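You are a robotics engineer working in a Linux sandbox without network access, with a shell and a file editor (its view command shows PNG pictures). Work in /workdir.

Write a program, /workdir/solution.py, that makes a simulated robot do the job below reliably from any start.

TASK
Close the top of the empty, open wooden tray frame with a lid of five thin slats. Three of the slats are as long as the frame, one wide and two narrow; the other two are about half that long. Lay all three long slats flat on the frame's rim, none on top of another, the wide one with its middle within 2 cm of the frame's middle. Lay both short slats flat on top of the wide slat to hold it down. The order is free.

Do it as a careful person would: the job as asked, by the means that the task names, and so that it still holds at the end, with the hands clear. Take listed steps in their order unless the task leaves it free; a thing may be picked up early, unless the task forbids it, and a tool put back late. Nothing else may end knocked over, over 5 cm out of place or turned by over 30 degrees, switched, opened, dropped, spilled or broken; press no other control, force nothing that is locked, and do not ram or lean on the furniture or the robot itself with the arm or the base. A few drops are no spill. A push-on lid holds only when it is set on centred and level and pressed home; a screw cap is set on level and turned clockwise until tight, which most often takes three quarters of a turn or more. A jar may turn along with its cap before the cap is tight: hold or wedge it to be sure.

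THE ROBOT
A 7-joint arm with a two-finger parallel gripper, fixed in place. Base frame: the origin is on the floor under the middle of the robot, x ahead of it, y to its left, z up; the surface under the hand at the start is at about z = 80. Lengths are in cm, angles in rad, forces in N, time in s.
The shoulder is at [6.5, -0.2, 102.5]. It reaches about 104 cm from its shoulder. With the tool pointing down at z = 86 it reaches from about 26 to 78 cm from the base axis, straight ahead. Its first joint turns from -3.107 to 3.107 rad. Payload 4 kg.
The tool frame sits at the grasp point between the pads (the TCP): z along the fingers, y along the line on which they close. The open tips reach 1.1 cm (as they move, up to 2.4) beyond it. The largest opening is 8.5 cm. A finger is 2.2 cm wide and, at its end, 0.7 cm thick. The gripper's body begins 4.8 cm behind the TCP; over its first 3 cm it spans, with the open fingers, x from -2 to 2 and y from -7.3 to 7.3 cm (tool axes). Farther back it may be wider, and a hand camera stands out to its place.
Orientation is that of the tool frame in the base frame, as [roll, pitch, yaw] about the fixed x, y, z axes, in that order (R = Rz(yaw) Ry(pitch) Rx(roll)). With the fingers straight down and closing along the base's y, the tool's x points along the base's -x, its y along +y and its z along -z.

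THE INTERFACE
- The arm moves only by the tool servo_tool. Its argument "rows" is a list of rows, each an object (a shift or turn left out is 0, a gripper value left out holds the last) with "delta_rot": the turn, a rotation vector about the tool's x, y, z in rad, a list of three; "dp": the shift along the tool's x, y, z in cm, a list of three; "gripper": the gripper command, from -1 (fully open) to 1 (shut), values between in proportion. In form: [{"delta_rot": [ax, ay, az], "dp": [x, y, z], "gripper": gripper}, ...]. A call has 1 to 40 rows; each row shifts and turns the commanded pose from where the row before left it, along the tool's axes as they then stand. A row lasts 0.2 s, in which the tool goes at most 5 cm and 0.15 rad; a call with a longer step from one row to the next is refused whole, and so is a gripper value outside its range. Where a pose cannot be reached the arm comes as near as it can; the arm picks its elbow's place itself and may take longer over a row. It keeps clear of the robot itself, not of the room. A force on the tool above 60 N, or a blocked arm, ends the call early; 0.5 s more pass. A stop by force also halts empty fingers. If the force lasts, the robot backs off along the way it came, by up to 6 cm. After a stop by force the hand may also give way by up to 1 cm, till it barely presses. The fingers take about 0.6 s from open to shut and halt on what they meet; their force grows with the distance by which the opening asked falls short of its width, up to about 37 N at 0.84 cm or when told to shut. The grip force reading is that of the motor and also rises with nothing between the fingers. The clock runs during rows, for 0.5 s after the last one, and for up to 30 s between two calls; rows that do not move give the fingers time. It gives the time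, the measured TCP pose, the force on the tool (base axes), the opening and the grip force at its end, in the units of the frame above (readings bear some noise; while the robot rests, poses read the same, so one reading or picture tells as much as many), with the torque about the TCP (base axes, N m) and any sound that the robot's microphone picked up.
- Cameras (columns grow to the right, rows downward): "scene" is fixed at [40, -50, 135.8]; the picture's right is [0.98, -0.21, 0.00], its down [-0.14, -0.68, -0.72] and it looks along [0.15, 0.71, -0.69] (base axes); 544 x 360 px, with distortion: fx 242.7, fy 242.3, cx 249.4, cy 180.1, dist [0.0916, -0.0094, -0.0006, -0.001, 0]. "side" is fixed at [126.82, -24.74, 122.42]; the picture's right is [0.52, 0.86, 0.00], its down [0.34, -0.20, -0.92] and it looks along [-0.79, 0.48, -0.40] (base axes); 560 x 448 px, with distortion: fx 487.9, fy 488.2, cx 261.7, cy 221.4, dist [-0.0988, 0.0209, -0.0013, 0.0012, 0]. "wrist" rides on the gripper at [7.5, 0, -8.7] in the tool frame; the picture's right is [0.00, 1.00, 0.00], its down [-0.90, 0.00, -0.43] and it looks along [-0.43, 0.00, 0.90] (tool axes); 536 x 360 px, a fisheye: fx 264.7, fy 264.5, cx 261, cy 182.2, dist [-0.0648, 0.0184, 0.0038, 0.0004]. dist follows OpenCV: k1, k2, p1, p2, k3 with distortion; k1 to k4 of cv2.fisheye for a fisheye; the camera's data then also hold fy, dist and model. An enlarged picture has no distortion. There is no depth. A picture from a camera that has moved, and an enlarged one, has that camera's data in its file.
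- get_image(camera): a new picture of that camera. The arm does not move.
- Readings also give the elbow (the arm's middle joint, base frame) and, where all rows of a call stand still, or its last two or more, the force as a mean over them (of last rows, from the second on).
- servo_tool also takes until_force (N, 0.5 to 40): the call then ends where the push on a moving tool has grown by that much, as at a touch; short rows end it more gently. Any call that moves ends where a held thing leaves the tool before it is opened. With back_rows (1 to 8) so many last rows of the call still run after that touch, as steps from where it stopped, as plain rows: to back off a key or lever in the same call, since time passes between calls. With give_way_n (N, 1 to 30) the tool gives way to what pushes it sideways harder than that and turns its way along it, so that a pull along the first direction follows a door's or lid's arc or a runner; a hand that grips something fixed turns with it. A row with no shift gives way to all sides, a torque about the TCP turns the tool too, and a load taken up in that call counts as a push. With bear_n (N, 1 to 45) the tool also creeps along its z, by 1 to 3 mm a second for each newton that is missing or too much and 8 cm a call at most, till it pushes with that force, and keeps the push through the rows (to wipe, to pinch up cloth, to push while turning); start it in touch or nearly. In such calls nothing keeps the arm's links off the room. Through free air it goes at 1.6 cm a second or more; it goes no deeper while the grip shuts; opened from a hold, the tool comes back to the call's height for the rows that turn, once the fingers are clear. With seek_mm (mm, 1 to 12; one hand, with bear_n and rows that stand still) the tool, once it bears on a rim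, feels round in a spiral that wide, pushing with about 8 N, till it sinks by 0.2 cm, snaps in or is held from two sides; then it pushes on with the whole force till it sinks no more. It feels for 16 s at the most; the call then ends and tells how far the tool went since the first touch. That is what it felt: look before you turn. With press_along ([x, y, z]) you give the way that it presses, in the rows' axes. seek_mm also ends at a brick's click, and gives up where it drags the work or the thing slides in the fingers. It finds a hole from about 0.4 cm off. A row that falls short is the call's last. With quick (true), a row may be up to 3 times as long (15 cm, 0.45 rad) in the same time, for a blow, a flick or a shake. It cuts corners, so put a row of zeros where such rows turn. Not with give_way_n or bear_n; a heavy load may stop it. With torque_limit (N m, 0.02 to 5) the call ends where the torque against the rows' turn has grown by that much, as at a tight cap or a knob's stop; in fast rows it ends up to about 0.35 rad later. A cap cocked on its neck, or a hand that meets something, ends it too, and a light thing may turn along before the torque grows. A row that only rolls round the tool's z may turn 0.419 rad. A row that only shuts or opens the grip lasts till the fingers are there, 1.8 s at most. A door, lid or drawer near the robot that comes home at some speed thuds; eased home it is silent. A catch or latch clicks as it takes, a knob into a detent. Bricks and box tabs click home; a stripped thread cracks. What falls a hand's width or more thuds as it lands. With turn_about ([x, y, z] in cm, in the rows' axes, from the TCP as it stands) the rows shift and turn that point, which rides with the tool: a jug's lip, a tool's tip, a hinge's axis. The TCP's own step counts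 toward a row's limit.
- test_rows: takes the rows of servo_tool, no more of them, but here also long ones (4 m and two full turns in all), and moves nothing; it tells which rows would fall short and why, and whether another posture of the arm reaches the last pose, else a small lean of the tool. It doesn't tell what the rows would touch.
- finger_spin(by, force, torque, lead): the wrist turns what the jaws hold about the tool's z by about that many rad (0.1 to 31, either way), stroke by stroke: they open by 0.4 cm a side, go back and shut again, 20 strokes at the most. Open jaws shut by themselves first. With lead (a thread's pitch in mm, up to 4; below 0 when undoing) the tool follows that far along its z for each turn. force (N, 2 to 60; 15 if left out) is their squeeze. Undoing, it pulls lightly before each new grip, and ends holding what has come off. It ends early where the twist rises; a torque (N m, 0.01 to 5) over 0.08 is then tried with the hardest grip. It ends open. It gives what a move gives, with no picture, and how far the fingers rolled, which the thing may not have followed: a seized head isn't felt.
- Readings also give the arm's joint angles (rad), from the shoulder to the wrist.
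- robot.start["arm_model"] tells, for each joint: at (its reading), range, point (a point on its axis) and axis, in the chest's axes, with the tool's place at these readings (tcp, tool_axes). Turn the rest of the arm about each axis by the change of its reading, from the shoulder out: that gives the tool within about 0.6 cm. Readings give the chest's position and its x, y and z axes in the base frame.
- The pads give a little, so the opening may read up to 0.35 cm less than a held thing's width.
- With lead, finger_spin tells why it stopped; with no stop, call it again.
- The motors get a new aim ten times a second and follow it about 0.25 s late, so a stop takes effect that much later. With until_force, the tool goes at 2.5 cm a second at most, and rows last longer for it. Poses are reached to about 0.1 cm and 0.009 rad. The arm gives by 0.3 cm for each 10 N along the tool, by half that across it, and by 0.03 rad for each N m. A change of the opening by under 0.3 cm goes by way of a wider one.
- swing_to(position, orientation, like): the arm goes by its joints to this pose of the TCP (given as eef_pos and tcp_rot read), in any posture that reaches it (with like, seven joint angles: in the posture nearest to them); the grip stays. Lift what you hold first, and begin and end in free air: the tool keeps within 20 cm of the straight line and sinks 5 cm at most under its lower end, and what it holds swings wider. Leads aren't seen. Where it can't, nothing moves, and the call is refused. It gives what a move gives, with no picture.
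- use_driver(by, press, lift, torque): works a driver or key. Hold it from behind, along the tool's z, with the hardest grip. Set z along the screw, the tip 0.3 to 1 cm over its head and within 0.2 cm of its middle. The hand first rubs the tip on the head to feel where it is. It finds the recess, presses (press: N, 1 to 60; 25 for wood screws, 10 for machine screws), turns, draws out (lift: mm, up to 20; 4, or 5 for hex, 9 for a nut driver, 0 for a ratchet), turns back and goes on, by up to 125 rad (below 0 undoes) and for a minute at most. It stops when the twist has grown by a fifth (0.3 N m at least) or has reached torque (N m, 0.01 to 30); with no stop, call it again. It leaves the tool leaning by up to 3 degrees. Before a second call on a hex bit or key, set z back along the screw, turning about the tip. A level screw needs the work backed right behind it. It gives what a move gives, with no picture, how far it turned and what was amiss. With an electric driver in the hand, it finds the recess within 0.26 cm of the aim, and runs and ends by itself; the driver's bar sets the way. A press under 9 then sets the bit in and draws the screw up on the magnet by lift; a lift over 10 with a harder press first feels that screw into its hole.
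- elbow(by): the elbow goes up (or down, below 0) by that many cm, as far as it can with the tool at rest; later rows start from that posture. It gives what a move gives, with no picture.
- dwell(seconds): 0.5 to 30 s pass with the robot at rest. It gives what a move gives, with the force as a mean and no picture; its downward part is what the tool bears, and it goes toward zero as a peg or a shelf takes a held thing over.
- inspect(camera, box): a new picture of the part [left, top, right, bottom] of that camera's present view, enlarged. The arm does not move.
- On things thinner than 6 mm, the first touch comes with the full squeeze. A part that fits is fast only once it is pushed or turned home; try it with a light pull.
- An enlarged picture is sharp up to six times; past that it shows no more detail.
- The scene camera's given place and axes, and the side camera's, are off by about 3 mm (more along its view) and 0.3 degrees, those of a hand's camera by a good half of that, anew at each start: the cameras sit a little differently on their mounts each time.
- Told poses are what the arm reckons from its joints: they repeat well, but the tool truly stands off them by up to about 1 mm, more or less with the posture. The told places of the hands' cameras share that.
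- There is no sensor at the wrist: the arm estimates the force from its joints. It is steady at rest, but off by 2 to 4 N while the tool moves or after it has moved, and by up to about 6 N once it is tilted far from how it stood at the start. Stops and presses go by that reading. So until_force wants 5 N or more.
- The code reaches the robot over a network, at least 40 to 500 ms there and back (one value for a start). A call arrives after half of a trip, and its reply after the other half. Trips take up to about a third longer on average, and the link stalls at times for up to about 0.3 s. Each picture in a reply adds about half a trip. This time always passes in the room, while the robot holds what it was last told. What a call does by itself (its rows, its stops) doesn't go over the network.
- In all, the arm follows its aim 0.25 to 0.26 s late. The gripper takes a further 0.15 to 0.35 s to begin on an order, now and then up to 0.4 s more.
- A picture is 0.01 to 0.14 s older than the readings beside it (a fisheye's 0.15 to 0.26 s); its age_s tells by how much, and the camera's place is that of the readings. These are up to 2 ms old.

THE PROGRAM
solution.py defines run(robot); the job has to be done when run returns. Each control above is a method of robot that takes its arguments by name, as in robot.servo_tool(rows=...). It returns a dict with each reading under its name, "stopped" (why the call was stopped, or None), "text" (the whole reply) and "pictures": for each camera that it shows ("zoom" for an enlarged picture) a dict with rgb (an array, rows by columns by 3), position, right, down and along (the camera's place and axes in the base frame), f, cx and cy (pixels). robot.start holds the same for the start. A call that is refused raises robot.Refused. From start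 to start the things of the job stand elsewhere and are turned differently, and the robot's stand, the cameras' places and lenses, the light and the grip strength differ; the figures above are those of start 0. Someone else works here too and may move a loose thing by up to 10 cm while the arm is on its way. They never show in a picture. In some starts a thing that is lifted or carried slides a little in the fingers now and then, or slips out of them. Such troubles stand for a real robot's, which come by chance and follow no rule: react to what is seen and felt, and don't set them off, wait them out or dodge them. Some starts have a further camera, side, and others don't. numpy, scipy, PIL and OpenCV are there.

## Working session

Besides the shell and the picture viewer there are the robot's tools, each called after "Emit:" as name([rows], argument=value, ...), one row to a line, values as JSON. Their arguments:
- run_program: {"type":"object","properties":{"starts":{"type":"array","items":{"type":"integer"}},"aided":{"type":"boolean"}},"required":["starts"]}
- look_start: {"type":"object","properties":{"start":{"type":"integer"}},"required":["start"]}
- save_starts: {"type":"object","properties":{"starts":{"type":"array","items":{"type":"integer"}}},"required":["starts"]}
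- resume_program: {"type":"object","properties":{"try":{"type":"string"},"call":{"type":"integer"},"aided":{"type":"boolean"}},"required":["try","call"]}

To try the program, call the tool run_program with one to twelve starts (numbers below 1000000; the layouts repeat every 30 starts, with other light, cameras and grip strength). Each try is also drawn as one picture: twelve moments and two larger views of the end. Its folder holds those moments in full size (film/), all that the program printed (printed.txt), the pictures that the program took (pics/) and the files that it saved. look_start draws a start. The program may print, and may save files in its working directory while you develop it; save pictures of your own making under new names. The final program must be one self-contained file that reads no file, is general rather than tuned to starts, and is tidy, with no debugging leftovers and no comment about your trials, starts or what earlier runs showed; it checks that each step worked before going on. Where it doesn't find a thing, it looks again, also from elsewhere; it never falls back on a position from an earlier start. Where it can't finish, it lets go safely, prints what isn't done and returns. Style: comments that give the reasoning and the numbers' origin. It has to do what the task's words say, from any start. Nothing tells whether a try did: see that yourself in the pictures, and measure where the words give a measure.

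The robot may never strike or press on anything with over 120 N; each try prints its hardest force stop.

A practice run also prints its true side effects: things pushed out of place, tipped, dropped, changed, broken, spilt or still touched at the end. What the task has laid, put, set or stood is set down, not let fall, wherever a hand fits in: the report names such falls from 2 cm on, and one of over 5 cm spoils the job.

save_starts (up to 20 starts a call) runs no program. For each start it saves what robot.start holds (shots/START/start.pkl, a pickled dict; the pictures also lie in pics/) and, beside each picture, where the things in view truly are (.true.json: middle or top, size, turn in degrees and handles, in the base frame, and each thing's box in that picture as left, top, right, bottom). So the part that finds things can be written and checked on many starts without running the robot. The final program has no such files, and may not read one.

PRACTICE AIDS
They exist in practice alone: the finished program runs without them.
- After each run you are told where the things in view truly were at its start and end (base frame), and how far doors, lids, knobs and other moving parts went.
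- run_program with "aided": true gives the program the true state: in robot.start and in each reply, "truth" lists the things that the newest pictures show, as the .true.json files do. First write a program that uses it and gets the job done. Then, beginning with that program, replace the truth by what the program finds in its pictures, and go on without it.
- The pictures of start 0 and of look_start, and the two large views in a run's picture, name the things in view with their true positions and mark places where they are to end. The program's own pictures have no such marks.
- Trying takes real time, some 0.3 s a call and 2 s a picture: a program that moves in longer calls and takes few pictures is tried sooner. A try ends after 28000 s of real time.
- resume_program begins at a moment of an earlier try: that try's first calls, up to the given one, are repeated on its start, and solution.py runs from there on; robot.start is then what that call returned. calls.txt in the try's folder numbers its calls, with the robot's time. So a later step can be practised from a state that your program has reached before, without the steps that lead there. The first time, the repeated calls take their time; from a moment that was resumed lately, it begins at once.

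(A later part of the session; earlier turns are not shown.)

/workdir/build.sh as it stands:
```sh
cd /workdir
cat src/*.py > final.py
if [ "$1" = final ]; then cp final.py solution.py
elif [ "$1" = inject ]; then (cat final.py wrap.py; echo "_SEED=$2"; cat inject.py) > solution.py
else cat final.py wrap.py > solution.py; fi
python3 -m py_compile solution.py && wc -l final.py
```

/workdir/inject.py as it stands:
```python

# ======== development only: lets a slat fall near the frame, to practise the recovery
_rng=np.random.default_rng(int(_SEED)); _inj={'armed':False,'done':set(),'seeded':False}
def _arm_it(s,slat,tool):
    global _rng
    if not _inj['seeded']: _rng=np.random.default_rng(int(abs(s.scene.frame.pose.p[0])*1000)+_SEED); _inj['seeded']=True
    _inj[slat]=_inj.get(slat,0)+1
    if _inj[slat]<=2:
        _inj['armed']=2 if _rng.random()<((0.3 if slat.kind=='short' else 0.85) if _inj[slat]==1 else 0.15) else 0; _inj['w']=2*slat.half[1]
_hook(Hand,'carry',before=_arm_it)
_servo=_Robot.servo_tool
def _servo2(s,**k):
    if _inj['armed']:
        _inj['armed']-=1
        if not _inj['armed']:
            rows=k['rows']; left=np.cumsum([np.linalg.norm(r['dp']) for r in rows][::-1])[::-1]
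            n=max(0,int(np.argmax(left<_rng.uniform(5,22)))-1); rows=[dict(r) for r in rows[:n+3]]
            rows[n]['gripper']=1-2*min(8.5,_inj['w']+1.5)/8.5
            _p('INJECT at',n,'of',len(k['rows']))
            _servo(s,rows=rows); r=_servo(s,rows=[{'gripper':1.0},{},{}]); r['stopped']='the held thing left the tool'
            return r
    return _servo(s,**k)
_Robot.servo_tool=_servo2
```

```bash
cd /workdir && sh build.sh final && wc -l solution.py && sed -n 1,420p solution.py
```

```text
1121 final.py
1121 solution.py
"""Closes a wooden tray frame with a lid of five slats.

The wrist camera finds the frame and the slats by their outlines. The three long slats are laid on the
rim one after the other and slid together; the two short ones go on top of the wide one. Every slat is
looked at just before it is gripped and again once it is laid, and the next step is always chosen from
what was last seen, so a slat that slips or is moved is simply found and laid again.

Lengths are in cm, angles in rad, forces in N, all in the base frame unless said otherwise.
"""
import collections
import contextlib
import functools
import itertools

import cv2
import numpy as np
from scipy.optimize import linprog
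from scipy.spatial import cKDTree
from scipy.spatial.transform import Rotation

UP = np.array([0.0, 0.0, 1.0])
X, Y = np.array([1.0, 0.0, 0.0]), np.array([0.0, 1.0, 0.0])
BENCH = 80.0  # about; the first looks at the frame correct it
OPEN = 8.5  # the gripper's largest opening
THICK = 1.2  # every board, the frame's walls included
# Length, width and height of the parts, as measured.
SIZES = {"frame": (23.6, 15.0, 4.6), "wide": (23.6, 6.0, THICK),
         "narrow": (23.6, 4.6, THICK), "short": (12.6, 4.6, THICK)}


# ---------------------------------------------------------------- geometry

def turn(vector):
    return Rotation.from_rotvec(vector).as_matrix()


def wrap(angle):
    return (angle + np.pi) % (2 * np.pi) - np.pi


def bearing(vector):
    return np.arctan2(vector[1], vector[0])


class Pose:
    """A place p and axes R (as columns)."""

    def __init__(self, p=(0, 0, 0), R=np.eye(3)):
        self.p, self.R = np.array(p, float), np.array(R, float)

    def __matmul__(self, other):
        return Pose(self.apply(other.p), self.R @ other.R)

    def apply(self, points):
        return np.asarray(points) @ self.R.T + self.p

    def inverse(self):
        return Pose(-self.p @ self.R, self.R.T)

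    def shifted(self, by):
        return Pose(self.p + by, self.R)

    @property
    def slope(self):
        """The angle between its z axis and the vertical line."""
        return np.arccos(min(1.0, abs(self.R[2, 2])))

    def level(self, height):
        """The same place and direction, seen from above, but flat and at this height."""
        return Pose([*self.p[:2], height], turn(bearing(self.R[:, 0]) * UP))

    def rolled(self, angle, pivot):
        """Turned about a line along its x, through the point pivot of its own axes."""
        return self @ Pose(pivot, turn(angle * X)) @ Pose(-np.array(pivot))


HALF_TURN = Pose(R=turn(np.pi * UP))
DOWN = np.diag([1.0, -1.0, -1.0])  # the tool's axes with the fingers down and the camera toward +x


class Thing:
    """A slat or the frame: x runs along it, z out of its top, and the pose is that of its middle."""

    def __init__(self, kind, pose):
        self.kind, self.pose, self.half = kind, pose, np.array(SIZES[kind]) / 2

    def at(self, pose):
        return Thing(self.kind, pose)

    def boxes(self):
        """Its solid parts, as (middle, half size) in its own axes."""
        if self.kind != "frame":
            return [(np.zeros(3), self.half)]
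        a, b, c = self.half
        t = THICK / 2
        return [(s * np.array(middle), np.array(half)) for s in (1, -1)
                for middle, half in (((0, b - t, 0), (a, t, c)), ((a - t, 0, 0), (t, b, c)))]

    def distance(self, points):
        """The distance of points from it; below 0 inside."""
        local = self.pose.inverse().apply(points)
        gaps = [np.abs(local - middle) - half for middle, half in self.boxes()]
        return np.min([np.linalg.norm(np.maximum(g, 0), axis=-1) + np.minimum(g.max(-1), 0)
                       for g in gaps], axis=0)

    def height(self, points):
        """The height of its top over each of the points; minus infinity where it isn't over them."""
        normal, top = self.pose.R[:, 2], self.pose.apply(self.half * UP)
        z = top[2] - (points[:, :2] - top[:2]) @ normal[:2] / normal[2]
        return np.where(self.distance(np.c_[points[:, :2], z]) < 0.01, z, -np.inf)

    def in_sight(self, points, eye, low, high, margin):
        """Whether it comes within margin of the line of sight through each point, somewhere from low to
        high above the point (the slab test)."""
        start = self.pose.inverse().apply(points)
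        way = ((eye - points) / (eye - points)[:, 2:]) @ self.pose.R + 1e-9
        met = np.zeros(len(points), bool)
        for middle, half in self.boxes():
            half = half + [margin, margin, 0]
            a, b = (middle - half - start) / way, (middle + half - start) / way
            met |= np.maximum(np.minimum(a, b).max(1), low) < np.minimum(np.maximum(a, b).min(1), high)
        return met

    def outline(self, spacing=0.4):
        """The edges of its top, as (points, direction); the wood is on the left, seen from above."""
        a, b, c = self.half
        loops = [[(a, b), (-a, b), (-a, -b), (a, -b)]]
        if self.kind == "frame":
            a, b = a - THICK, b - THICK
            loops.append([(a, b), (a, -b), (-a, -b), (-a, b)])
        edges = []
        for loop in loops:
            corners = self.pose.apply([(x, y, c) for x, y in loop])
            for p, q in zip(corners, np.roll(corners, -1, axis=0)):
                length = np.linalg.norm(q - p)
                along = np.linspace(0.3, length - 0.3, round(length / spacing))
                edges.append((p + np.outer(along, q - p) / length, (q - p) / length))
        return edges

    def body(self):
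        """Points on and in it, at most 1.2 cm apart, for clearance checks."""
        axes = [np.linspace(-h, h, 2 * int(np.ceil(h / THICK)) + 1) for h in self.half]
        return self.pose.apply(np.stack(np.meshgrid(*axes), -1).reshape(-1, 3))


def clearance(points, things):
    return min((thing.distance(points).min() for thing in things), default=np.inf)


def overlaps(thing, others):
    """Whether it cuts into one of the others by more than a pose may be off."""
    return clearance(thing.body(), others) < -0.45


def twins(a, b):
    """Whether two things are of one size and, seen from above, in nearly the same place."""
    off = a.pose.inverse() @ b.pose
    return a.kind == b.kind and abs(off.p[0]) < 3 and abs(off.p[1]) < 1.5 and abs(off.R[1, 0]) < 0.15


def resting(slat, others, bench, margin=-0.3):
    """The slat as it would lie if let down on the others and the bench: its underside is the plane
    that stays above them all and is lowest at its middle. The margin is added to it all round, and so
    decides whether it perches on a neighbour that it only just meets."""
    x, y = np.meshgrid(*(np.linspace(-h - margin, h + margin, round(h / 0.2)) for h in slat.half[:2]))
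    points = slat.pose.apply(np.c_[x.ravel(), y.ravel(), np.full(x.size, -THICK / 2)])
    floor = np.max([np.full(len(points), bench), *(other.height(points) for other in others)], axis=0)
    middle = points.mean(0)
    plane = linprog(UP, -np.c_[(points - middle)[:, :2], np.ones(len(points))], -floor, bounds=(None, None)).x
    normal = np.array([-plane[0], -plane[1], 1]) / np.hypot(np.hypot(*plane[:2]), 1)
    across = np.cross(normal, slat.pose.R[:, 0])
    across /= np.linalg.norm(across)
    return slat.at(Pose([*middle[:2], plane[2]] + normal * THICK / 2, np.c_[np.cross(across, normal), across, normal]))


def tip_reach(opening):
    """How far the fingertips stand beyond the TCP: the pads swing on 5.71 cm links, from 1.1 cm
    when open to 2.4 cm when shut."""
    return min(2.42, np.sqrt(5.71 ** 2 - (opening / 2 - 0.49) ** 2) - 3.22)


def finger_sections(opening):
    """One finger from its tip up, as (half width along x, inner y, outer y, z) in the tool frame.
    The pad is 0.7 thick, with its backing 1.35; the knuckle bulges out 4.3 cm above the tip."""
    y, z = opening / 2, tip_reach(opening)
    return np.array([(1.1, y, y + 0.7, z), (1.1, y, y + 1.35, z - 0.6), (1.1, y, y + 1.5, z - 3.3),
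                     (1.5, y, y + 3.2, z - 4.3), (2.0, y * 0.4, 7.2, -7.5)])


@functools.lru_cache
def hand_points(opening):
    """Points on the fingers, the palm, what stands out from it (the camera) and the wrist, in the tool frame."""
    points = []
    sections = finger_sections(opening)
    for low, high in zip(sections, sections[1:]):
        for x, inner, outer, z in np.linspace(low, high, int(np.ceil((low[3] - high[3]) / 0.8)) + 1):
            across = np.linspace(inner, outer, 3)
            points += itertools.product((-x, 0, x), (*across, *-across), [z])
    points += itertools.product((-2, 2), (-2, 0, 2), [-4.8])
    points += itertools.product((-5.6, -3.8, 6.3, 8, 9.7), (-1.5, 1.5), (-8, -11))
    points += itertools.product((-4.7, 4.7), (-2.5, 2.5), (-14, -17, -20))
    return np.array(points)


# ---------------------------------------------------------------- vision
# The slats have nearly the bench's colour, but their tops are brighter than what lies just beside
# them, along straight lines of known length. So things are found by laying their outlines over the
# brightness gradient of the wrist camera's pictures.

class View:
    """One picture of the wrist camera (a fisheye), without the parts that the hand and a held slat
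    cover. mount is how far the camera stands off its told place, in the tool's axes."""

    def __init__(self, picture, tool, opening, mount, held=None):
        self.picture, self.tool, self.eye = picture, tool, picture["position"] + tool.R @ mount
        self.axes = np.array([picture["right"], picture["down"], picture["along"]], float)
        # In logarithms a step is as high in dim light as in bright light.
        self.colour = np.log(picture["rgb"].astype(np.float32) + 8)
        self.grey = self.colour.mean(2)
        self.valid = self._uncovered(tool, opening, held)
        self._fields = {}

    def project(self, points):
        local = (points - self.eye) @ self.axes.T
        radius = np.hypot(local[..., 0], local[..., 1]) + 1e-9
        angle = np.minimum(np.arctan2(radius, local[..., 2]), 1.5)
        k, a2 = self.picture["dist"], angle ** 2
        scale = angle * (1 + a2 * (k[0] + a2 * (k[1] + a2 * (k[2] + a2 * k[3])))) / radius
        focal = np.array([self.picture["f"], self.picture["fy"]])
        return local[..., :2] * scale[..., None] * focal + [self.picture["cx"], self.picture["cy"]]

    def _uncovered(self, tool, opening, held):
        mask = np.zeros(self.grey.shape, np.uint8)
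        centre = round(self.picture["cx"]), round(self.picture["cy"])
        cv2.circle(mask, centre, round(self.picture["f"]), 1, -1)  # the lens shows about 1 rad around
        sections = finger_sections(opening)
        parts = [[(i * x, side * y, z) for x, inner, outer, z in pair for i in (1, -1) for y in (inner, outer)]
                 for pair in zip(sections, sections[1:]) for side in (1, -1)]
        parts.append(list(itertools.product((-1, 1), (-2, 0, 2), (-4.8, -7.5))))
        for points in [tool.apply(part) for part in parts] + ([held.body()] if held else []):
            corners = self.project(points).round().astype(np.int32)
            cv2.fillConvexPoly(mask, cv2.convexHull(corners), 0)
        return cv2.erode(mask, np.ones((9, 9), np.uint8), borderValue=0).astype(np.float32)

    def sample(self, image, points):
        """The image's values at an array of rows by columns of 3D points."""
        return cv2.remap(image, self.project(points).astype(np.float32), None, cv2.INTER_LINEAR)

    def field(self, blur):
        if blur not in self._fields:
            self._fields[blur] = np.dstack([*soft_gradient(self.grey, self.valid, blur), self.valid])
        return self._fields[blur]

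    def steps(self, points, directions, blur):
        """For edge points: how clearly the picture is brighter to their left (-1 to 1), and whether
        they are in view."""
        pixels = self.project(points)
        along = self.project(points + 0.1 * directions) - pixels
        along /= np.linalg.norm(along, axis=-1, keepdims=True) + 1e-9
        found = cv2.remap(self.field(blur), pixels.astype(np.float32), None, cv2.INTER_LINEAR)
        return found[..., 0] * along[..., 1] - found[..., 1] * along[..., 0], found[..., 2]

    def plan(self, image, centre, radius, cell):
        """The image as a map of the level plane through centre (x along the columns), and its points."""
        ticks = np.arange(-radius, radius, cell)
        x, y = np.meshgrid(ticks, ticks)
        points = centre + np.dstack([x, y, 0 * x])
        return self.sample(image, points), points

    def litter(self, centre, things):
        """Points on the bench around centre whose hue is not the bench's: leaves, a pencil."""
        maps, points = self.plan(np.dstack([self.colour, self.valid]), centre, 20, 0.25)
        bare = maps[..., 3] > 0.99
        for thing in things:
            bare &= ~thing.in_sight(points.reshape(-1, 3), self.eye, 0, 20, 0.7).reshape(bare.shape)
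        red, green, blue = cv2.split(cv2.GaussianBlur(maps[..., :3], (0, 0), 1.0))
        hue = np.dstack([red - blue, green - (red + blue) / 2])
        hue -= np.median(hue[bare], axis=0)
        # 1.5 median deviations are one standard deviation; four of these stand out from the mottling.
        odd = bare & (np.linalg.norm(hue / (1.5 * np.median(np.abs(hue[bare]), axis=0)), axis=-1) > 4)
        return points[cv2.morphologyEx(odd.astype(np.uint8), cv2.MORPH_OPEN, np.ones((2, 2))) > 0]


def soft_gradient(grey, valid, blur):
    """The gradient, levelling off at 1 where it is well above the picture's usual mottling."""
    smooth = cv2.GaussianBlur(grey, (0, 0), blur)
    gx, gy = cv2.Sobel(smooth, cv2.CV_32F, 1, 0), cv2.Sobel(smooth, cv2.CV_32F, 0, 1)
    size = np.hypot(gx, gy)
    usual = np.median(size[valid > 0.99]) if (valid > 0.99).any() else 1.0
    scale = (valid > 0.99) / np.hypot(size, 2 * usual + 1e-6)
    return (gx * scale).astype(np.float32), (gy * scale).astype(np.float32)


# How well things fit at their poses: the number of sides in view, their mean step (0.8 to 0.9 on a slat,
# under 0.5 on bare bench), that of the weakest one, and both in one figure.
Match = collections.namedtuple("Match", "things sides mean weakest rank")


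class Fit:
    """Lays the outline of things, as one rigid body, over views. Poses are tried as changes: a shift and
    a turn (six numbers) in the axes of the first thing. An edge tells nothing where it is hidden, where it
    meets a neighbour in a seam, where another slat's edge lies right behind it, or where a slat lies behind
    it too far down to be in its shadow."""

    def __init__(self, things, views, others=()):
        self.things, self.origin, self.views = things, things[0].pose, views
        edges = [(thing, *edge) for thing in things for edge in thing.outline()]
        points = np.vstack([p for _, p, _ in edges])
        self.points = self.origin.inverse().apply(points)
        self.directions = np.vstack([np.tile(d, (len(p), 1)) for _, p, d in edges]) @ self.origin.R
        side = np.concatenate([np.full(len(p), i) for i, (_, p, _) in enumerate(edges)])
        self.sides = (side[:, None] == np.arange(len(edges))).astype(np.float32)
        owners = np.array([owner for owner, p, _ in edges for _ in p])
        self.telling = np.ones((len(views), len(points)), bool)
        for thing in (*things, *others):
            foreign = owners != thing
            self.telling &= ~(foreign & (thing.distance(points) < 0.5))
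            for telling, view in zip(self.telling, views):
                telling &= ~(foreign & thing.in_sight(points, view.eye, 0.4, 20, 0.2))
                if thing.kind != "frame":
                    behind = thing.in_sight(points, view.eye, -20, 0, 0.25)
                    telling &= ~(foreign & behind & ~thing.in_sight(points, view.eye, -2.6, 0, -0.25))

    def measure(self, changes, blur):
        """For each change: every side's mean step, and how many of its points are in view."""
        axes = (self.origin.R @ turn(changes[:, 3:])).transpose(0, 2, 1)
        points = self.points @ axes + self.origin.apply(changes[:, None, :3])
        directions = self.directions @ axes
        total, count = 0, 0
        for view, telling in zip(self.views, self.telling):
            step, seen = view.steps(points, directions, blur)
            total, count = total + (step * telling) @ self.sides, count + (seen * telling) @ self.sides
        # A side that is hardly in view counts as middling, neither for a pose nor against it.
        return (total + 2 * 0.3) / (count + 2), count

    def match(self, change, blur=1.0):
        shift = self.origin @ Pose(change[:3], turn(change[3:])) @ self.origin.inverse()
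        things = [thing.at(shift @ thing.pose) for thing in self.things]
        means, counts = (values[0] for values in self.measure(change[None], blur))
        shown = counts >= 5
        if shown.sum() < 2:
            return Match(things, 0, 0, 0, 0)
        mean, weakest = np.average(means[shown], weights=np.sqrt(counts[shown])), means[shown].min()
        return Match(things, shown.sum(), mean, weakest, mean + 0.3 * weakest)

    def best(self, spread, tries=200, blurs=(3.0, 2.0, 1.0)):
        """The best match nearby, by the cross-entropy method from coarse to fine. spread is how far each
        of the six numbers may be off; a slight pull keeps those that the views leave open where they are."""
        spread = np.array(spread, float)
        free = spread > 0
        # The root of a side's length as its weight leaves the short ends a fair say.
        weights = np.sqrt(self.sides.T @ np.mean(self.telling, axis=0))
        weights /= weights.sum() + 1e-9
        rng = np.random.default_rng(0)
        mean, cover = np.zeros(free.sum()), np.eye(free.sum())
        for blur in np.repeat(blurs, 4):
            draws = rng.multivariate_normal(mean, cover, tries)
            draws[0], draws[1] = mean, 0
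            changes = np.zeros((tries, 6))
            changes[:, free] = draws * spread[free]
            scores = self.measure(changes, blur)[0] @ weights - 0.004 * (draws ** 2).sum(1)
            order = np.argsort(-scores)[:max(12, tries // 16)]
            mean = draws[order[:4]].mean(0)
            cover = 0.2 * cover + 0.8 * (draws[order] - mean).T @ (draws[order] - mean) / len(order)
        return self.match(changes[order[0]], blurs[-1])


def flat_matches(view, things, centre, radius, count):
    """Where, within radius of centre, the outline of level things would fit the view best: poses of
    the first one, at the height that it has."""
    cell = 0.3
    origin = things[0].pose
    top = max(thing.pose.p[2] + thing.half[2] for thing in things)
    edges = [edge for thing in things for edge in thing.outline(cell)]
    points = np.vstack([p for p, _ in edges]) - origin.p
    inward = np.vstack([np.tile(np.cross(UP, d) / np.sqrt(len(p)), (len(p), 1)) for p, d in edges])
    size = int(np.linalg.norm(points[:, :2], axis=1).max() / cell) + 2
    maps, places = view.plan(np.dstack([view.grey, view.valid]), np.array([*centre[:2], top]),
                             radius + size * cell, cell)
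    gradient = soft_gradient(maps[..., 0], maps[..., 1], 1.0)
    best, best_angle = np.full(maps.shape[:2], -np.inf), np.zeros(maps.shape[:2])
    for angle in np.radians(np.arange(0, 180 if len(things) == 1 else 360, 2.5)):
        R = turn(angle * UP)
        columns, rows = ((points @ R.T)[:, :2] / cell + size).round().astype(int).T
        response = 0
        for axis in (0, 1):
            kernel = np.zeros((2 * size + 1, 2 * size + 1), np.float32)
            np.add.at(kernel, (rows, columns), inward @ R[axis])
            response = response + cv2.filter2D(gradient[axis], -1, kernel, borderType=cv2.BORDER_CONSTANT)
        best_angle[response > best] = angle
        best = np.maximum(best, response)
    peaks = (best == cv2.dilate(best, np.ones((7, 7)))) & (best > 0)
    peaks &= np.linalg.norm(places[..., :2] - centre[:2], axis=-1) < radius
    order = np.argsort(-best[peaks])[:count]
    return [Pose([*place[:2], origin.p[2]], turn(angle * UP) @ origin.R)
            for place, angle in zip(places[peaks][order], best_angle[peaks][order])]


# ---------------------------------------------------------------- the arm

class Setback(Exception):
    """A step did not work; the job looks again and goes on."""


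class Stuck(Exception):
    """The job cannot be finished."""


class Arm:
    """Moves the tool on paths that are straight in six polar numbers about the shoulder: distance,
    azimuth, height, heading (of the tool's x, from straight outward) and two for the lean. On such
    paths the arm stays within its reach and its last joint, which follows the heading, within its range."""

    WRIST = 31.0  # from the TCP back to where the wrist's axes meet
    REACH = 72.0  # from the shoulder to that point; upper arm and forearm together are 73.5 long
    HEADING = 2.5  # the last joint turns 3.05 either way

    def __init__(self, robot):
        self.robot, start = robot, robot.start
        first, second = start["arm_model"]["point"][:2]
```

```bash
cd /workdir && sed -n 420,790p solution.py
```

```text
        first, second = start["arm_model"]["point"][:2]
        self.shoulder = start["chest position"] + np.array([*first[:2], second[2]]) @ start["chest axes"]
        self._read(start)
        self.aim = self.pose  # the commanded pose, from which the next rows count

    def _read(self, reply):
        self.pose = Pose(reply["eef_pos"], Rotation.from_euler("xyz", reply["tcp_rot"]).as_matrix())
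        self.opening, self.last_joint = reply["width"], reply["joint angles"][6]
        self.lost = "left the tool" in (reply["stopped"] or "")

    def split(self, pose):
        fingers, outward = pose.R[:, 2], pose.p - self.shoulder
        axis = np.array([fingers[1], -fingers[0], 0])
        lean = axis / np.sinc(np.arccos(np.clip(-fingers[2], -1, 1)) / np.pi)
        azimuth = bearing(outward)
        heading = wrap(bearing(turn(-lean) @ pose.R[:, 0]) - azimuth)
        return np.array([np.hypot(*outward[:2]), azimuth, pose.p[2], heading, *(lean @ turn(azimuth * UP))[:2]])

    def join(self, numbers):
        distance, azimuth, height, heading, *lean = numbers
        around = turn(azimuth * UP)
        return Pose([*(self.shoulder + distance * around[:, 0])[:2], height],
                    around @ turn([*lean, 0]) @ turn(heading * UP) @ DOWN)

    def heading(self, pose):
        return self.split(pose)[3]

    def stretch(self, pose):
        return np.linalg.norm(pose.p - self.WRIST * pose.R[:, 2] - self.shoulder)

    def reaches(self, pose):
        # With the elbow bent to its stop the wrist is 26 from the shoulder.
        return 27 < self.stretch(pose) < self.REACH and abs(self.heading(pose)) < self.HEADING

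    def drawn_in(self, pose):
        """The pose, brought toward the robot as far as the reach demands."""
        inward = (self.shoulder - pose.p) * [1, 1, 0]
        for _ in range(100):
            if self.stretch(pose) < self.REACH + 0.6:
                break
            pose = pose.shifted(0.2 * inward / np.linalg.norm(inward))
        return pose

    def path(self, start, goals, step):
        """Poses from start through the goals, at most step apart and within a row's turn."""
        poses, here = [start], self.split(start)
        # Near half a turn, only the last joint tells which way round the hand has to go back.
        if abs(here[3]) > self.HEADING:
            here[3] = self.last_joint + wrap(here[3] - self.last_joint)
        for there in (self.split(self.drawn_in(goal)) for goal in goals):
            change = there - here
            length = np.linalg.norm(change[:3] * [1, max(here[0], there[0]), 1])
            angle = abs(change[1] + change[3]) + np.hypot(*change[4:]) + abs(change[1]) * 0.5
            count = int(np.ceil(max(length / step, angle / 0.13, 1)))
            poses += [self.drawn_in(self.join(numbers)) for numbers in np.linspace(here, there, count + 1)[1:]]
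            here = there
        return poses

    def move(self, *goals, step=3.5, opening=None, touch=None, rest=0):
        """Goes through the goals. With touch it stops at that push; it returns whether it was stopped."""
        poses = self.path(self.aim, goals, step)
        poses += poses[-1:] * rest
        rows = []
        for before, after in zip(poses, poses[1:]):
            change = before.inverse() @ after
            rows.append({"dp": change.p.tolist(), "delta_rot": Rotation.from_matrix(change.R).as_rotvec().tolist()})
        if opening is not None:
            rows[0]["gripper"] = float(1 - 2 * opening / OPEN)
        for first in range(0, len(rows), 40):
            reply = self.robot.servo_tool(rows=rows[first:first + 40], **({"until_force": touch} if touch else {}))
            self._read(reply)
            if reply["stopped"]:
                # After a stop the robot takes the measured pose for the commanded one.
                self.aim = self.pose
                if not touch:
                    raise Setback(reply["stopped"])
                return True
        error = poses[-1].inverse() @ self.pose
        if np.linalg.norm(error.p) > 1.0:
            self.aim = self.pose
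            raise Setback("the arm fell short of a pose")
        # Taking over a part of the error keeps small differences from adding up over many calls.
        self.aim = poses[-1] @ Pose(0.3 * error.p, turn(0.3 * Rotation.from_matrix(error.R).as_rotvec()))
        return False

    def grip(self, opening):
        self.move(self.aim, opening=opening, rest=2)

    def feel(self, goal, slack):
        """Goes gently to the goal or to a touch, and returns whether it came within slack of the goal.
        The force is only estimated, so an early stop counts once it repeats at the same place."""
        left = np.inf
        while True:
            self.move(goal, step=0.25, touch=7)
            before, left = left, np.linalg.norm(goal.p - self.pose.p)
            if left < slack or left > before - 0.2 or self.lost:
                return left < slack


# ---------------------------------------------------------------- where things are

class Scene:
    """Keeps the poses of the frame and the slats, and takes the pictures that tell them."""

    def __init__(self, robot, arm):
        self.robot, self.arm = robot, arm
        self.bench, self.mount = BENCH, np.zeros(3)
        self.frame, self.slats = None, []

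    def others(self, *things):
        return [other for other in (self.frame, *self.slats) if other and other not in things]

    def top(self, *but):
        """The height of the highest thing; before any is known, that of the finished lid."""
        return max((thing.body()[:, 2].max() for thing in self.others(*but)), default=self.bench + 7)

    def rise(self):
        """Lifts the empty hand till its tips clear everything, at first straight up and slowly."""
        arm, needed = self.arm, self.top() + 4.5 - self.arm.aim.p[2]
        if needed > 0.5:
            arm.move(arm.aim.shifted(min(needed, 2) * UP), arm.aim.shifted(needed * UP), step=1.5)

    def travel(self, goal, opening):
        """Takes the empty hand to the goal, over the top of everything."""
        self.rise()
        above = goal.shifted(max(0, self.top() + 4.5 - goal.p[2]) * UP)
        self.arm.move(above, goal, opening=opening, rest=1)

    def snap(self, held=None):
        picture = self.robot.get_image(camera="wrist")["pictures"]["wrist"]
        return View(picture, self.arm.pose, self.arm.opening, self.mount, held)

    def look_at(self, pose, height=15, heading=None):
        """From 15 cm a long slat just fills the picture's height. The hand leans where it is far out."""
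        arm = self.arm
        azimuth = bearing(pose.p - arm.shoulder)
        if heading is None:
            heading = wrap(2 * (bearing(pose.R[:, 0]) - azimuth)) / 2
        for lean in np.arange(0, 0.7, 0.07):
            axes = arm.join([0, azimuth, 0, heading, 0, -lean]).R
            tool = Pose(pose.p + axes @ [1.5, 0, -height], axes)
            if arm.reaches(tool):
                break
        self.travel(tool, OPEN)
        return self.snap()

    def survey(self, kinds, known=()):
        """Sweeps the bench from high up till it has a thing of each of the kinds, besides the known ones."""
        arm, views, guesses = self.arm, [], []
        # A view takes in the bench from 25 to 98 cm out. Four cover what lies ahead and to the left,
        # where the hand starts; the rest look between these and farther round.
        azimuths = sorted((-0.45, 0.15, 0.75, 1.35), reverse=bool(arm.split(arm.aim)[1] > 0.45))
        for azimuth in (*azimuths, 1.05, 0.45, -0.15, -1.05):
            self.travel(arm.join([44, azimuth, self.bench + 48, 0, 0, -0.45]), OPEN)
            views.append(self.snap())
            centre = arm.join([60, azimuth, self.bench, 0, 0, 0]).p
            for kind in sorted(set(kinds)):
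                thing = Thing(kind, Pose([0, 0, self.bench + SIZES[kind][2] / 2]))
                # Trays and boards that are stored beyond the arm's reach are not meant.
                guesses += [thing.at(pose) for pose in flat_matches(views[-1], [thing], centre, 45, 6)
                            if arm.split(pose)[0] < (80 if kind == "frame" else 98)]
            if len(views) >= len(azimuths):
                # The frame comes first, as its walls look like slats. Less is asked of its rim, which
                # may be no brighter than a lit wall, and less of everything with each further view.
                ease = 1 - 0.07 * (len(views) - len(azimuths))
                found = self._choose([k for k in kinds if k == "frame"], guesses, views, known, 0.6 * ease)
                found += self._choose([k for k in kinds if k != "frame"], guesses, views, [*known, *found], 0.85 * ease)
                if len(found) == len(kinds):
                    return found
        raise Stuck("not all of these are to be seen: " + ", ".join(kinds))

    @staticmethod
    def _choose(kinds, guesses, views, known, bar):
        """One guess of each kind, such that none overlap and together they fit all views best; none if
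        there is no such set. Taken singly, a narrow slat with a lit side could pass for the wide one."""
        matches = [Fit([guess], views, known).best([0.25, 0.25, 0, 0, 0, 0.02], tries=60, blurs=(1.5,))
                   for guess in guesses if guess.kind in kinds]
        ranks = {}
        for (thing,), sides, _, _, rank in sorted(matches, key=lambda match: -match.rank):
            if sides > 2 and rank > bar and not overlaps(thing, known) and not any(twins(thing, t) for t in ranks):
                ranks[thing] = rank
        clash = functools.lru_cache(None)(lambda a, b: overlaps(a, [b]))
        sets = itertools.product(*([thing for thing in ranks if thing.kind == kind][:6] for kind in kinds))
        sets = (things for things in sets if not any(clash(*pair) for pair in itertools.combinations(things, 2)))
        return list(max(sets, key=lambda things: sum(map(ranks.get, things)), default=()))

    def calibrate(self):
        """The camera sits a few mm off its told place. Seen with the hand turned one way and the other,
        the frame seems to stand off by that much in opposite directions."""
        frame, rows, seen = self.frame, [], []
        for heading in (np.pi / 2, -np.pi / 2):
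            view = self.look_at(frame.pose.shifted(3 * UP), heading=heading)
            self.follow([frame], view, exact=True)
            match = Fit([frame], [view], self.slats).best([0.2, 0.2, 0.3, 0, 0, 0.01], blurs=(1.5, 1, 1))
            if match.mean < 0.55:
                return False
            rows.append(np.hstack([np.eye(3), -view.tool.R]))
            seen.append(match.things[0].pose)
        # The mount accounts for up to 0.5 cm of the difference in height; the rest is the bench's.
        rise = np.mean([pose.p[2] for pose in seen]) - frame.pose.p[2]
        rise -= np.clip(rise, -0.5, 0.5)
        rows.append([0, 0, 1, 0, 0, 0])
        values = np.hstack([seen[0].p, seen[1].p, frame.pose.p[2] + rise])
        place, mount = np.split(np.linalg.lstsq(np.vstack(rows), values, rcond=None)[0], 2)
        if np.linalg.norm(mount) > 1.0:
            return False  # more than a mount is off: the frame was moved between the two looks
        self.bench, self.mount = self.bench + rise, self.mount + mount
        for slat in self.slats:
            slat.pose = slat.pose.shifted(rise * UP)
        skew = wrap(2 * (bearing(seen[1].R[:, 0]) - bearing(seen[0].R[:, 0]))) / 2
        frame.pose = Pose(place, turn(skew / 2 * UP) @ seen[0].R)
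        return True

    def follow(self, things, view, exact=False):
        """Moves the frame and the slats on it to where the view shows them, if that is clearly elsewhere.
        Returns whether they were moved."""
        others, spread = self.others(*things), [0.4, 0.4, 0, 0, 0, 0.025]
        fit = Fit(things, [view], others)
        old, best = fit.match(np.zeros(6)), fit.best(spread)
        if best.mean < 0.7:
            for pose in flat_matches(view, things, things[0].pose.p, 13, 3):
                shift = pose @ things[0].pose.inverse()
                match = Fit([t.at(shift @ t.pose) for t in things], [view], others).best(spread)
                if match.sides > 2 and match.mean > best.mean + 0.15:
                    best = match
        way = np.abs(best.things[0].body() - things[0].body()).max()
        moved = exact or (way > 0.45 and best.mean > max(0.66, old.mean + 0.15))
        if moved:
            for thing, new in zip(things, best.things):
                thing.pose = new.pose
        return moved

    def _search(self, slat, view, radius):
        """Matches of the slat within radius of its place, in poses in which it can rest on the others."""
        others = self.others(slat)
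        # Its middle is on the bench, half way up where it leans on the frame, on the rim, or on the lid.
        for height in self.bench + np.array([0.6, 2.9, 5.2, 6.4]):
            for pose in flat_matches(view, [slat.at(slat.pose.level(height))], slat.pose.p, radius, 3):
                for margin in (-0.3, 0.4):
                    thing = resting(slat.at(pose), others, self.bench, margin)
                    if abs(thing.pose.p[2] - height) < 1.6:
                        for spread in (0.8, 0.4, 0.2):
                            fit = Fit([resting(thing, others, self.bench, margin)], [view], others)
                            match = fit.best([spread, 0.6 * spread, 0, 0, 0, 0.06 * spread], tries=120)
                            thing = match.things[0]
                        # What seems to lie exactly on its twin is just that twin.
                        if not any(twins(thing, other) for other in others):
                            yield match

    def locate(self, slat, view, radius, enough=0.6):
        """Sets the slat's pose from the view and returns whether it was seen. Unless it is plainly where
        it was, it is sought within radius; another place has to fit clearly better, on every side."""
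        near = best = Fit([slat], [view], self.others(slat)).best([0.5, 0.4, 0, 0, 0, 0.03])
        if near.mean < 0.7 or near.weakest < 0.3:
            for match in self._search(slat, view, radius):
                if match.sides > 2 and match.mean > 0.62 and match.weakest > 0.2:
                    if match.rank > max(best.rank, near.rank + 0.1):
                        best = match
        if best.mean > enough:
            slat.pose = best.things[0].pose
        return best.mean > enough

    def unmoved(self, slat, view):
        """Whether the view agrees that a slat is still about where it was last seen. A modest match will
        do, as its ends may lie in the shadow of what was laid since; only a clear one corrects its pose."""
        match = Fit([slat], [view], self.others(slat)).best([0.4, 0.4, 0, 0, 0, 0.02])
        if match.mean > 0.6 and match.weakest > 0.2:
            slat.pose = match.things[0].pose
        return match.mean > 0.45 or not match.sides

    def update_near(self, slat, view):
        """Corrects the places of the slats that lie on the bench around this one."""
        for other in self.slats:
            if other is not slat and other.pose.p[2] < self.bench + THICK and clearance(other.body(), [slat]) < 12:
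                match = Fit([other], [view], self.others(other)).best([0.5, 0.5, 0, 0, 0, 0.03])
                if match.mean > 0.7 and match.weakest > 0.3:
                    other.pose = match.things[0].pose

    def confirm(self, slat, view):
        """The small shift that brings the slat to where the view shows it, or None if it isn't there."""
        match = Fit([slat], [view], self.others(slat)).best([0.3, 0.25, 0, 0, 0, 0.015], blurs=(4.0, 2.5, 1.5))
        pose = match.things[0].pose
        if match.mean < 0.55 or match.weakest < 0.2 or np.linalg.norm(pose.p - slat.pose.p) > 0.8:
            return None
        shift, slat.pose = pose @ slat.pose.inverse(), pose
        return shift

    def find(self, slat):
        """Looks till the slat is seen right below the hand: from higher up if it isn't there, then
        all over the bench. Returns the last view."""
        for _ in range(4):
            was = slat.pose.p
            view = self.look_at(slat.pose)
            if self.locate(slat, view, 14):
                if np.linalg.norm(slat.pose.p - was) < 3:
                    return view
            elif not self.locate(slat, self.look_at(slat.pose, 26), 22):
                slat.pose = self.survey([slat.kind], self.others(slat))[0].pose
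        raise Stuck(f"a {slat.kind} slat is not to be found")


# ---------------------------------------------------------------- handling one slat

RELEASE = 0.5  # the fingers open this much to let go; a smaller change would go by way of a wide opening


class Hand:
    """Picks slats up, sets them down and slides them, keeping the fingers clear of everything else."""

    def __init__(self, arm, scene):
        self.arm, self.scene = arm, scene
        self.litter = np.zeros((0, 3))
        self.grip = None  # while a slat is held: the tool's pose in the slat's axes

    def clear(self, tool, opening, slat, margin):
        points = tool.apply(hand_points(opening))
        return points[:, 2].min() > self.scene.bench + 0.02 and clearance(points, self.scene.others(slat)) > margin

    def litter_near(self, points):
        """A measure of how much litter lies within 1 cm of the points that are low enough to touch it."""
        points = points[points[:, 2] < self.scene.bench + 2]
        if not len(points) or not len(self.litter):
            return 0
        gaps = cKDTree(points[:, :2]).query(self.litter[:, :2])[0]
        return min(1, (gaps < 1).sum() / 8)  # eight points are half a square cm

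    # ---- planning

    def landing(self, slat, grip, places):
        """The tool's pose that sets the slat down on one of the places, and where the slat then lies.
        A roll about its lower edge brings the wrist within reach, or lifts a finger over a neighbour."""
        options = []
        for (cost, place, support), roll in itertools.product(places, np.radians(np.arange(-24, 25, 2))):
            edge = np.clip(-np.sign(roll) * slat.half[1], *support)
            for half_turn in (Pose(), HALF_TURN):
                tool = place.rolled(roll, [0, edge, -THICK / 2]) @ half_turn @ grip
                if self.arm.reaches(tool.shifted(UP)):
                    options.append((cost + 6 * abs(roll) + 0.3 * abs(self.arm.heading(tool)), tool, place))
        for _, tool, place in sorted(options, key=lambda option: option[0]):
            if self.clear(tool, 2 * slat.half[1] + RELEASE, slat, 0.08):
                return tool, place
        return None

    def grasp(self, slat, pose, places):
        """The best way to take the slat, if it lay at pose, such that it can be set down too:
        (the tool's pose, that pose in the slat's axes, the opening), or None."""
        width, options = 2 * slat.half[1], []
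        offsets = [x for x in (0, 2, -2, 4, -4, 6, -6, 8, -8) if abs(x) < slat.half[0] - 2]
        # The lowest corner of the shut fingers stays just above the slat's underside, or higher up
        # where the slat slopes.
        heights = (0.15, 0.55) if pose.slope > 0.05 else (0.15,)
        for tilt, offset, height in itertools.product(np.radians([0, 10, 20, 30, 40]), offsets, heights):
            # Tilting along the slat brings the wrist nearer.
            axes = DOWN @ turn(tilt * Y)
            tip = np.array([offset, 0, height + 1.1 * np.sin(tilt) - THICK / 2])
            grip = Pose(tip - tip_reach(width) * axes[:, 2], axes)
            # A slight roll gains a little more reach; the slat follows it as the fingers shut.
            for roll, half_turn in itertools.product(np.radians([0, 4, -4, 8, -8]), (Pose(), HALF_TURN)):
                tool = pose.rolled(roll, [0, -np.sign(roll) * width / 2, -THICK / 2]) @ half_turn @ grip
                if self.arm.reaches(tool):
                    for spare, penalty in ((1.8, 0), (1.0, 1.0)):
                        cost = 4 * tilt + 0.25 * abs(offset) + 12 * abs(roll) + 0.3 * abs(self.arm.heading(tool))
                        cost += penalty + 3 * height + 3 * self.litter_near(tool.apply(hand_points(width + spare)))
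                        options.append((cost, tool, grip, width + spare))
        lands = functools.lru_cache(None)(lambda grip: self.landing(slat, grip, places))
        for _, tool, grip, opening in sorted(options, key=lambda option: option[0]):
            if self.clear(tool, opening, slat, 0.35) and lands(grip):
                return tool, grip, opening
        return None

    def stroke(self, slat, way, distance):
```

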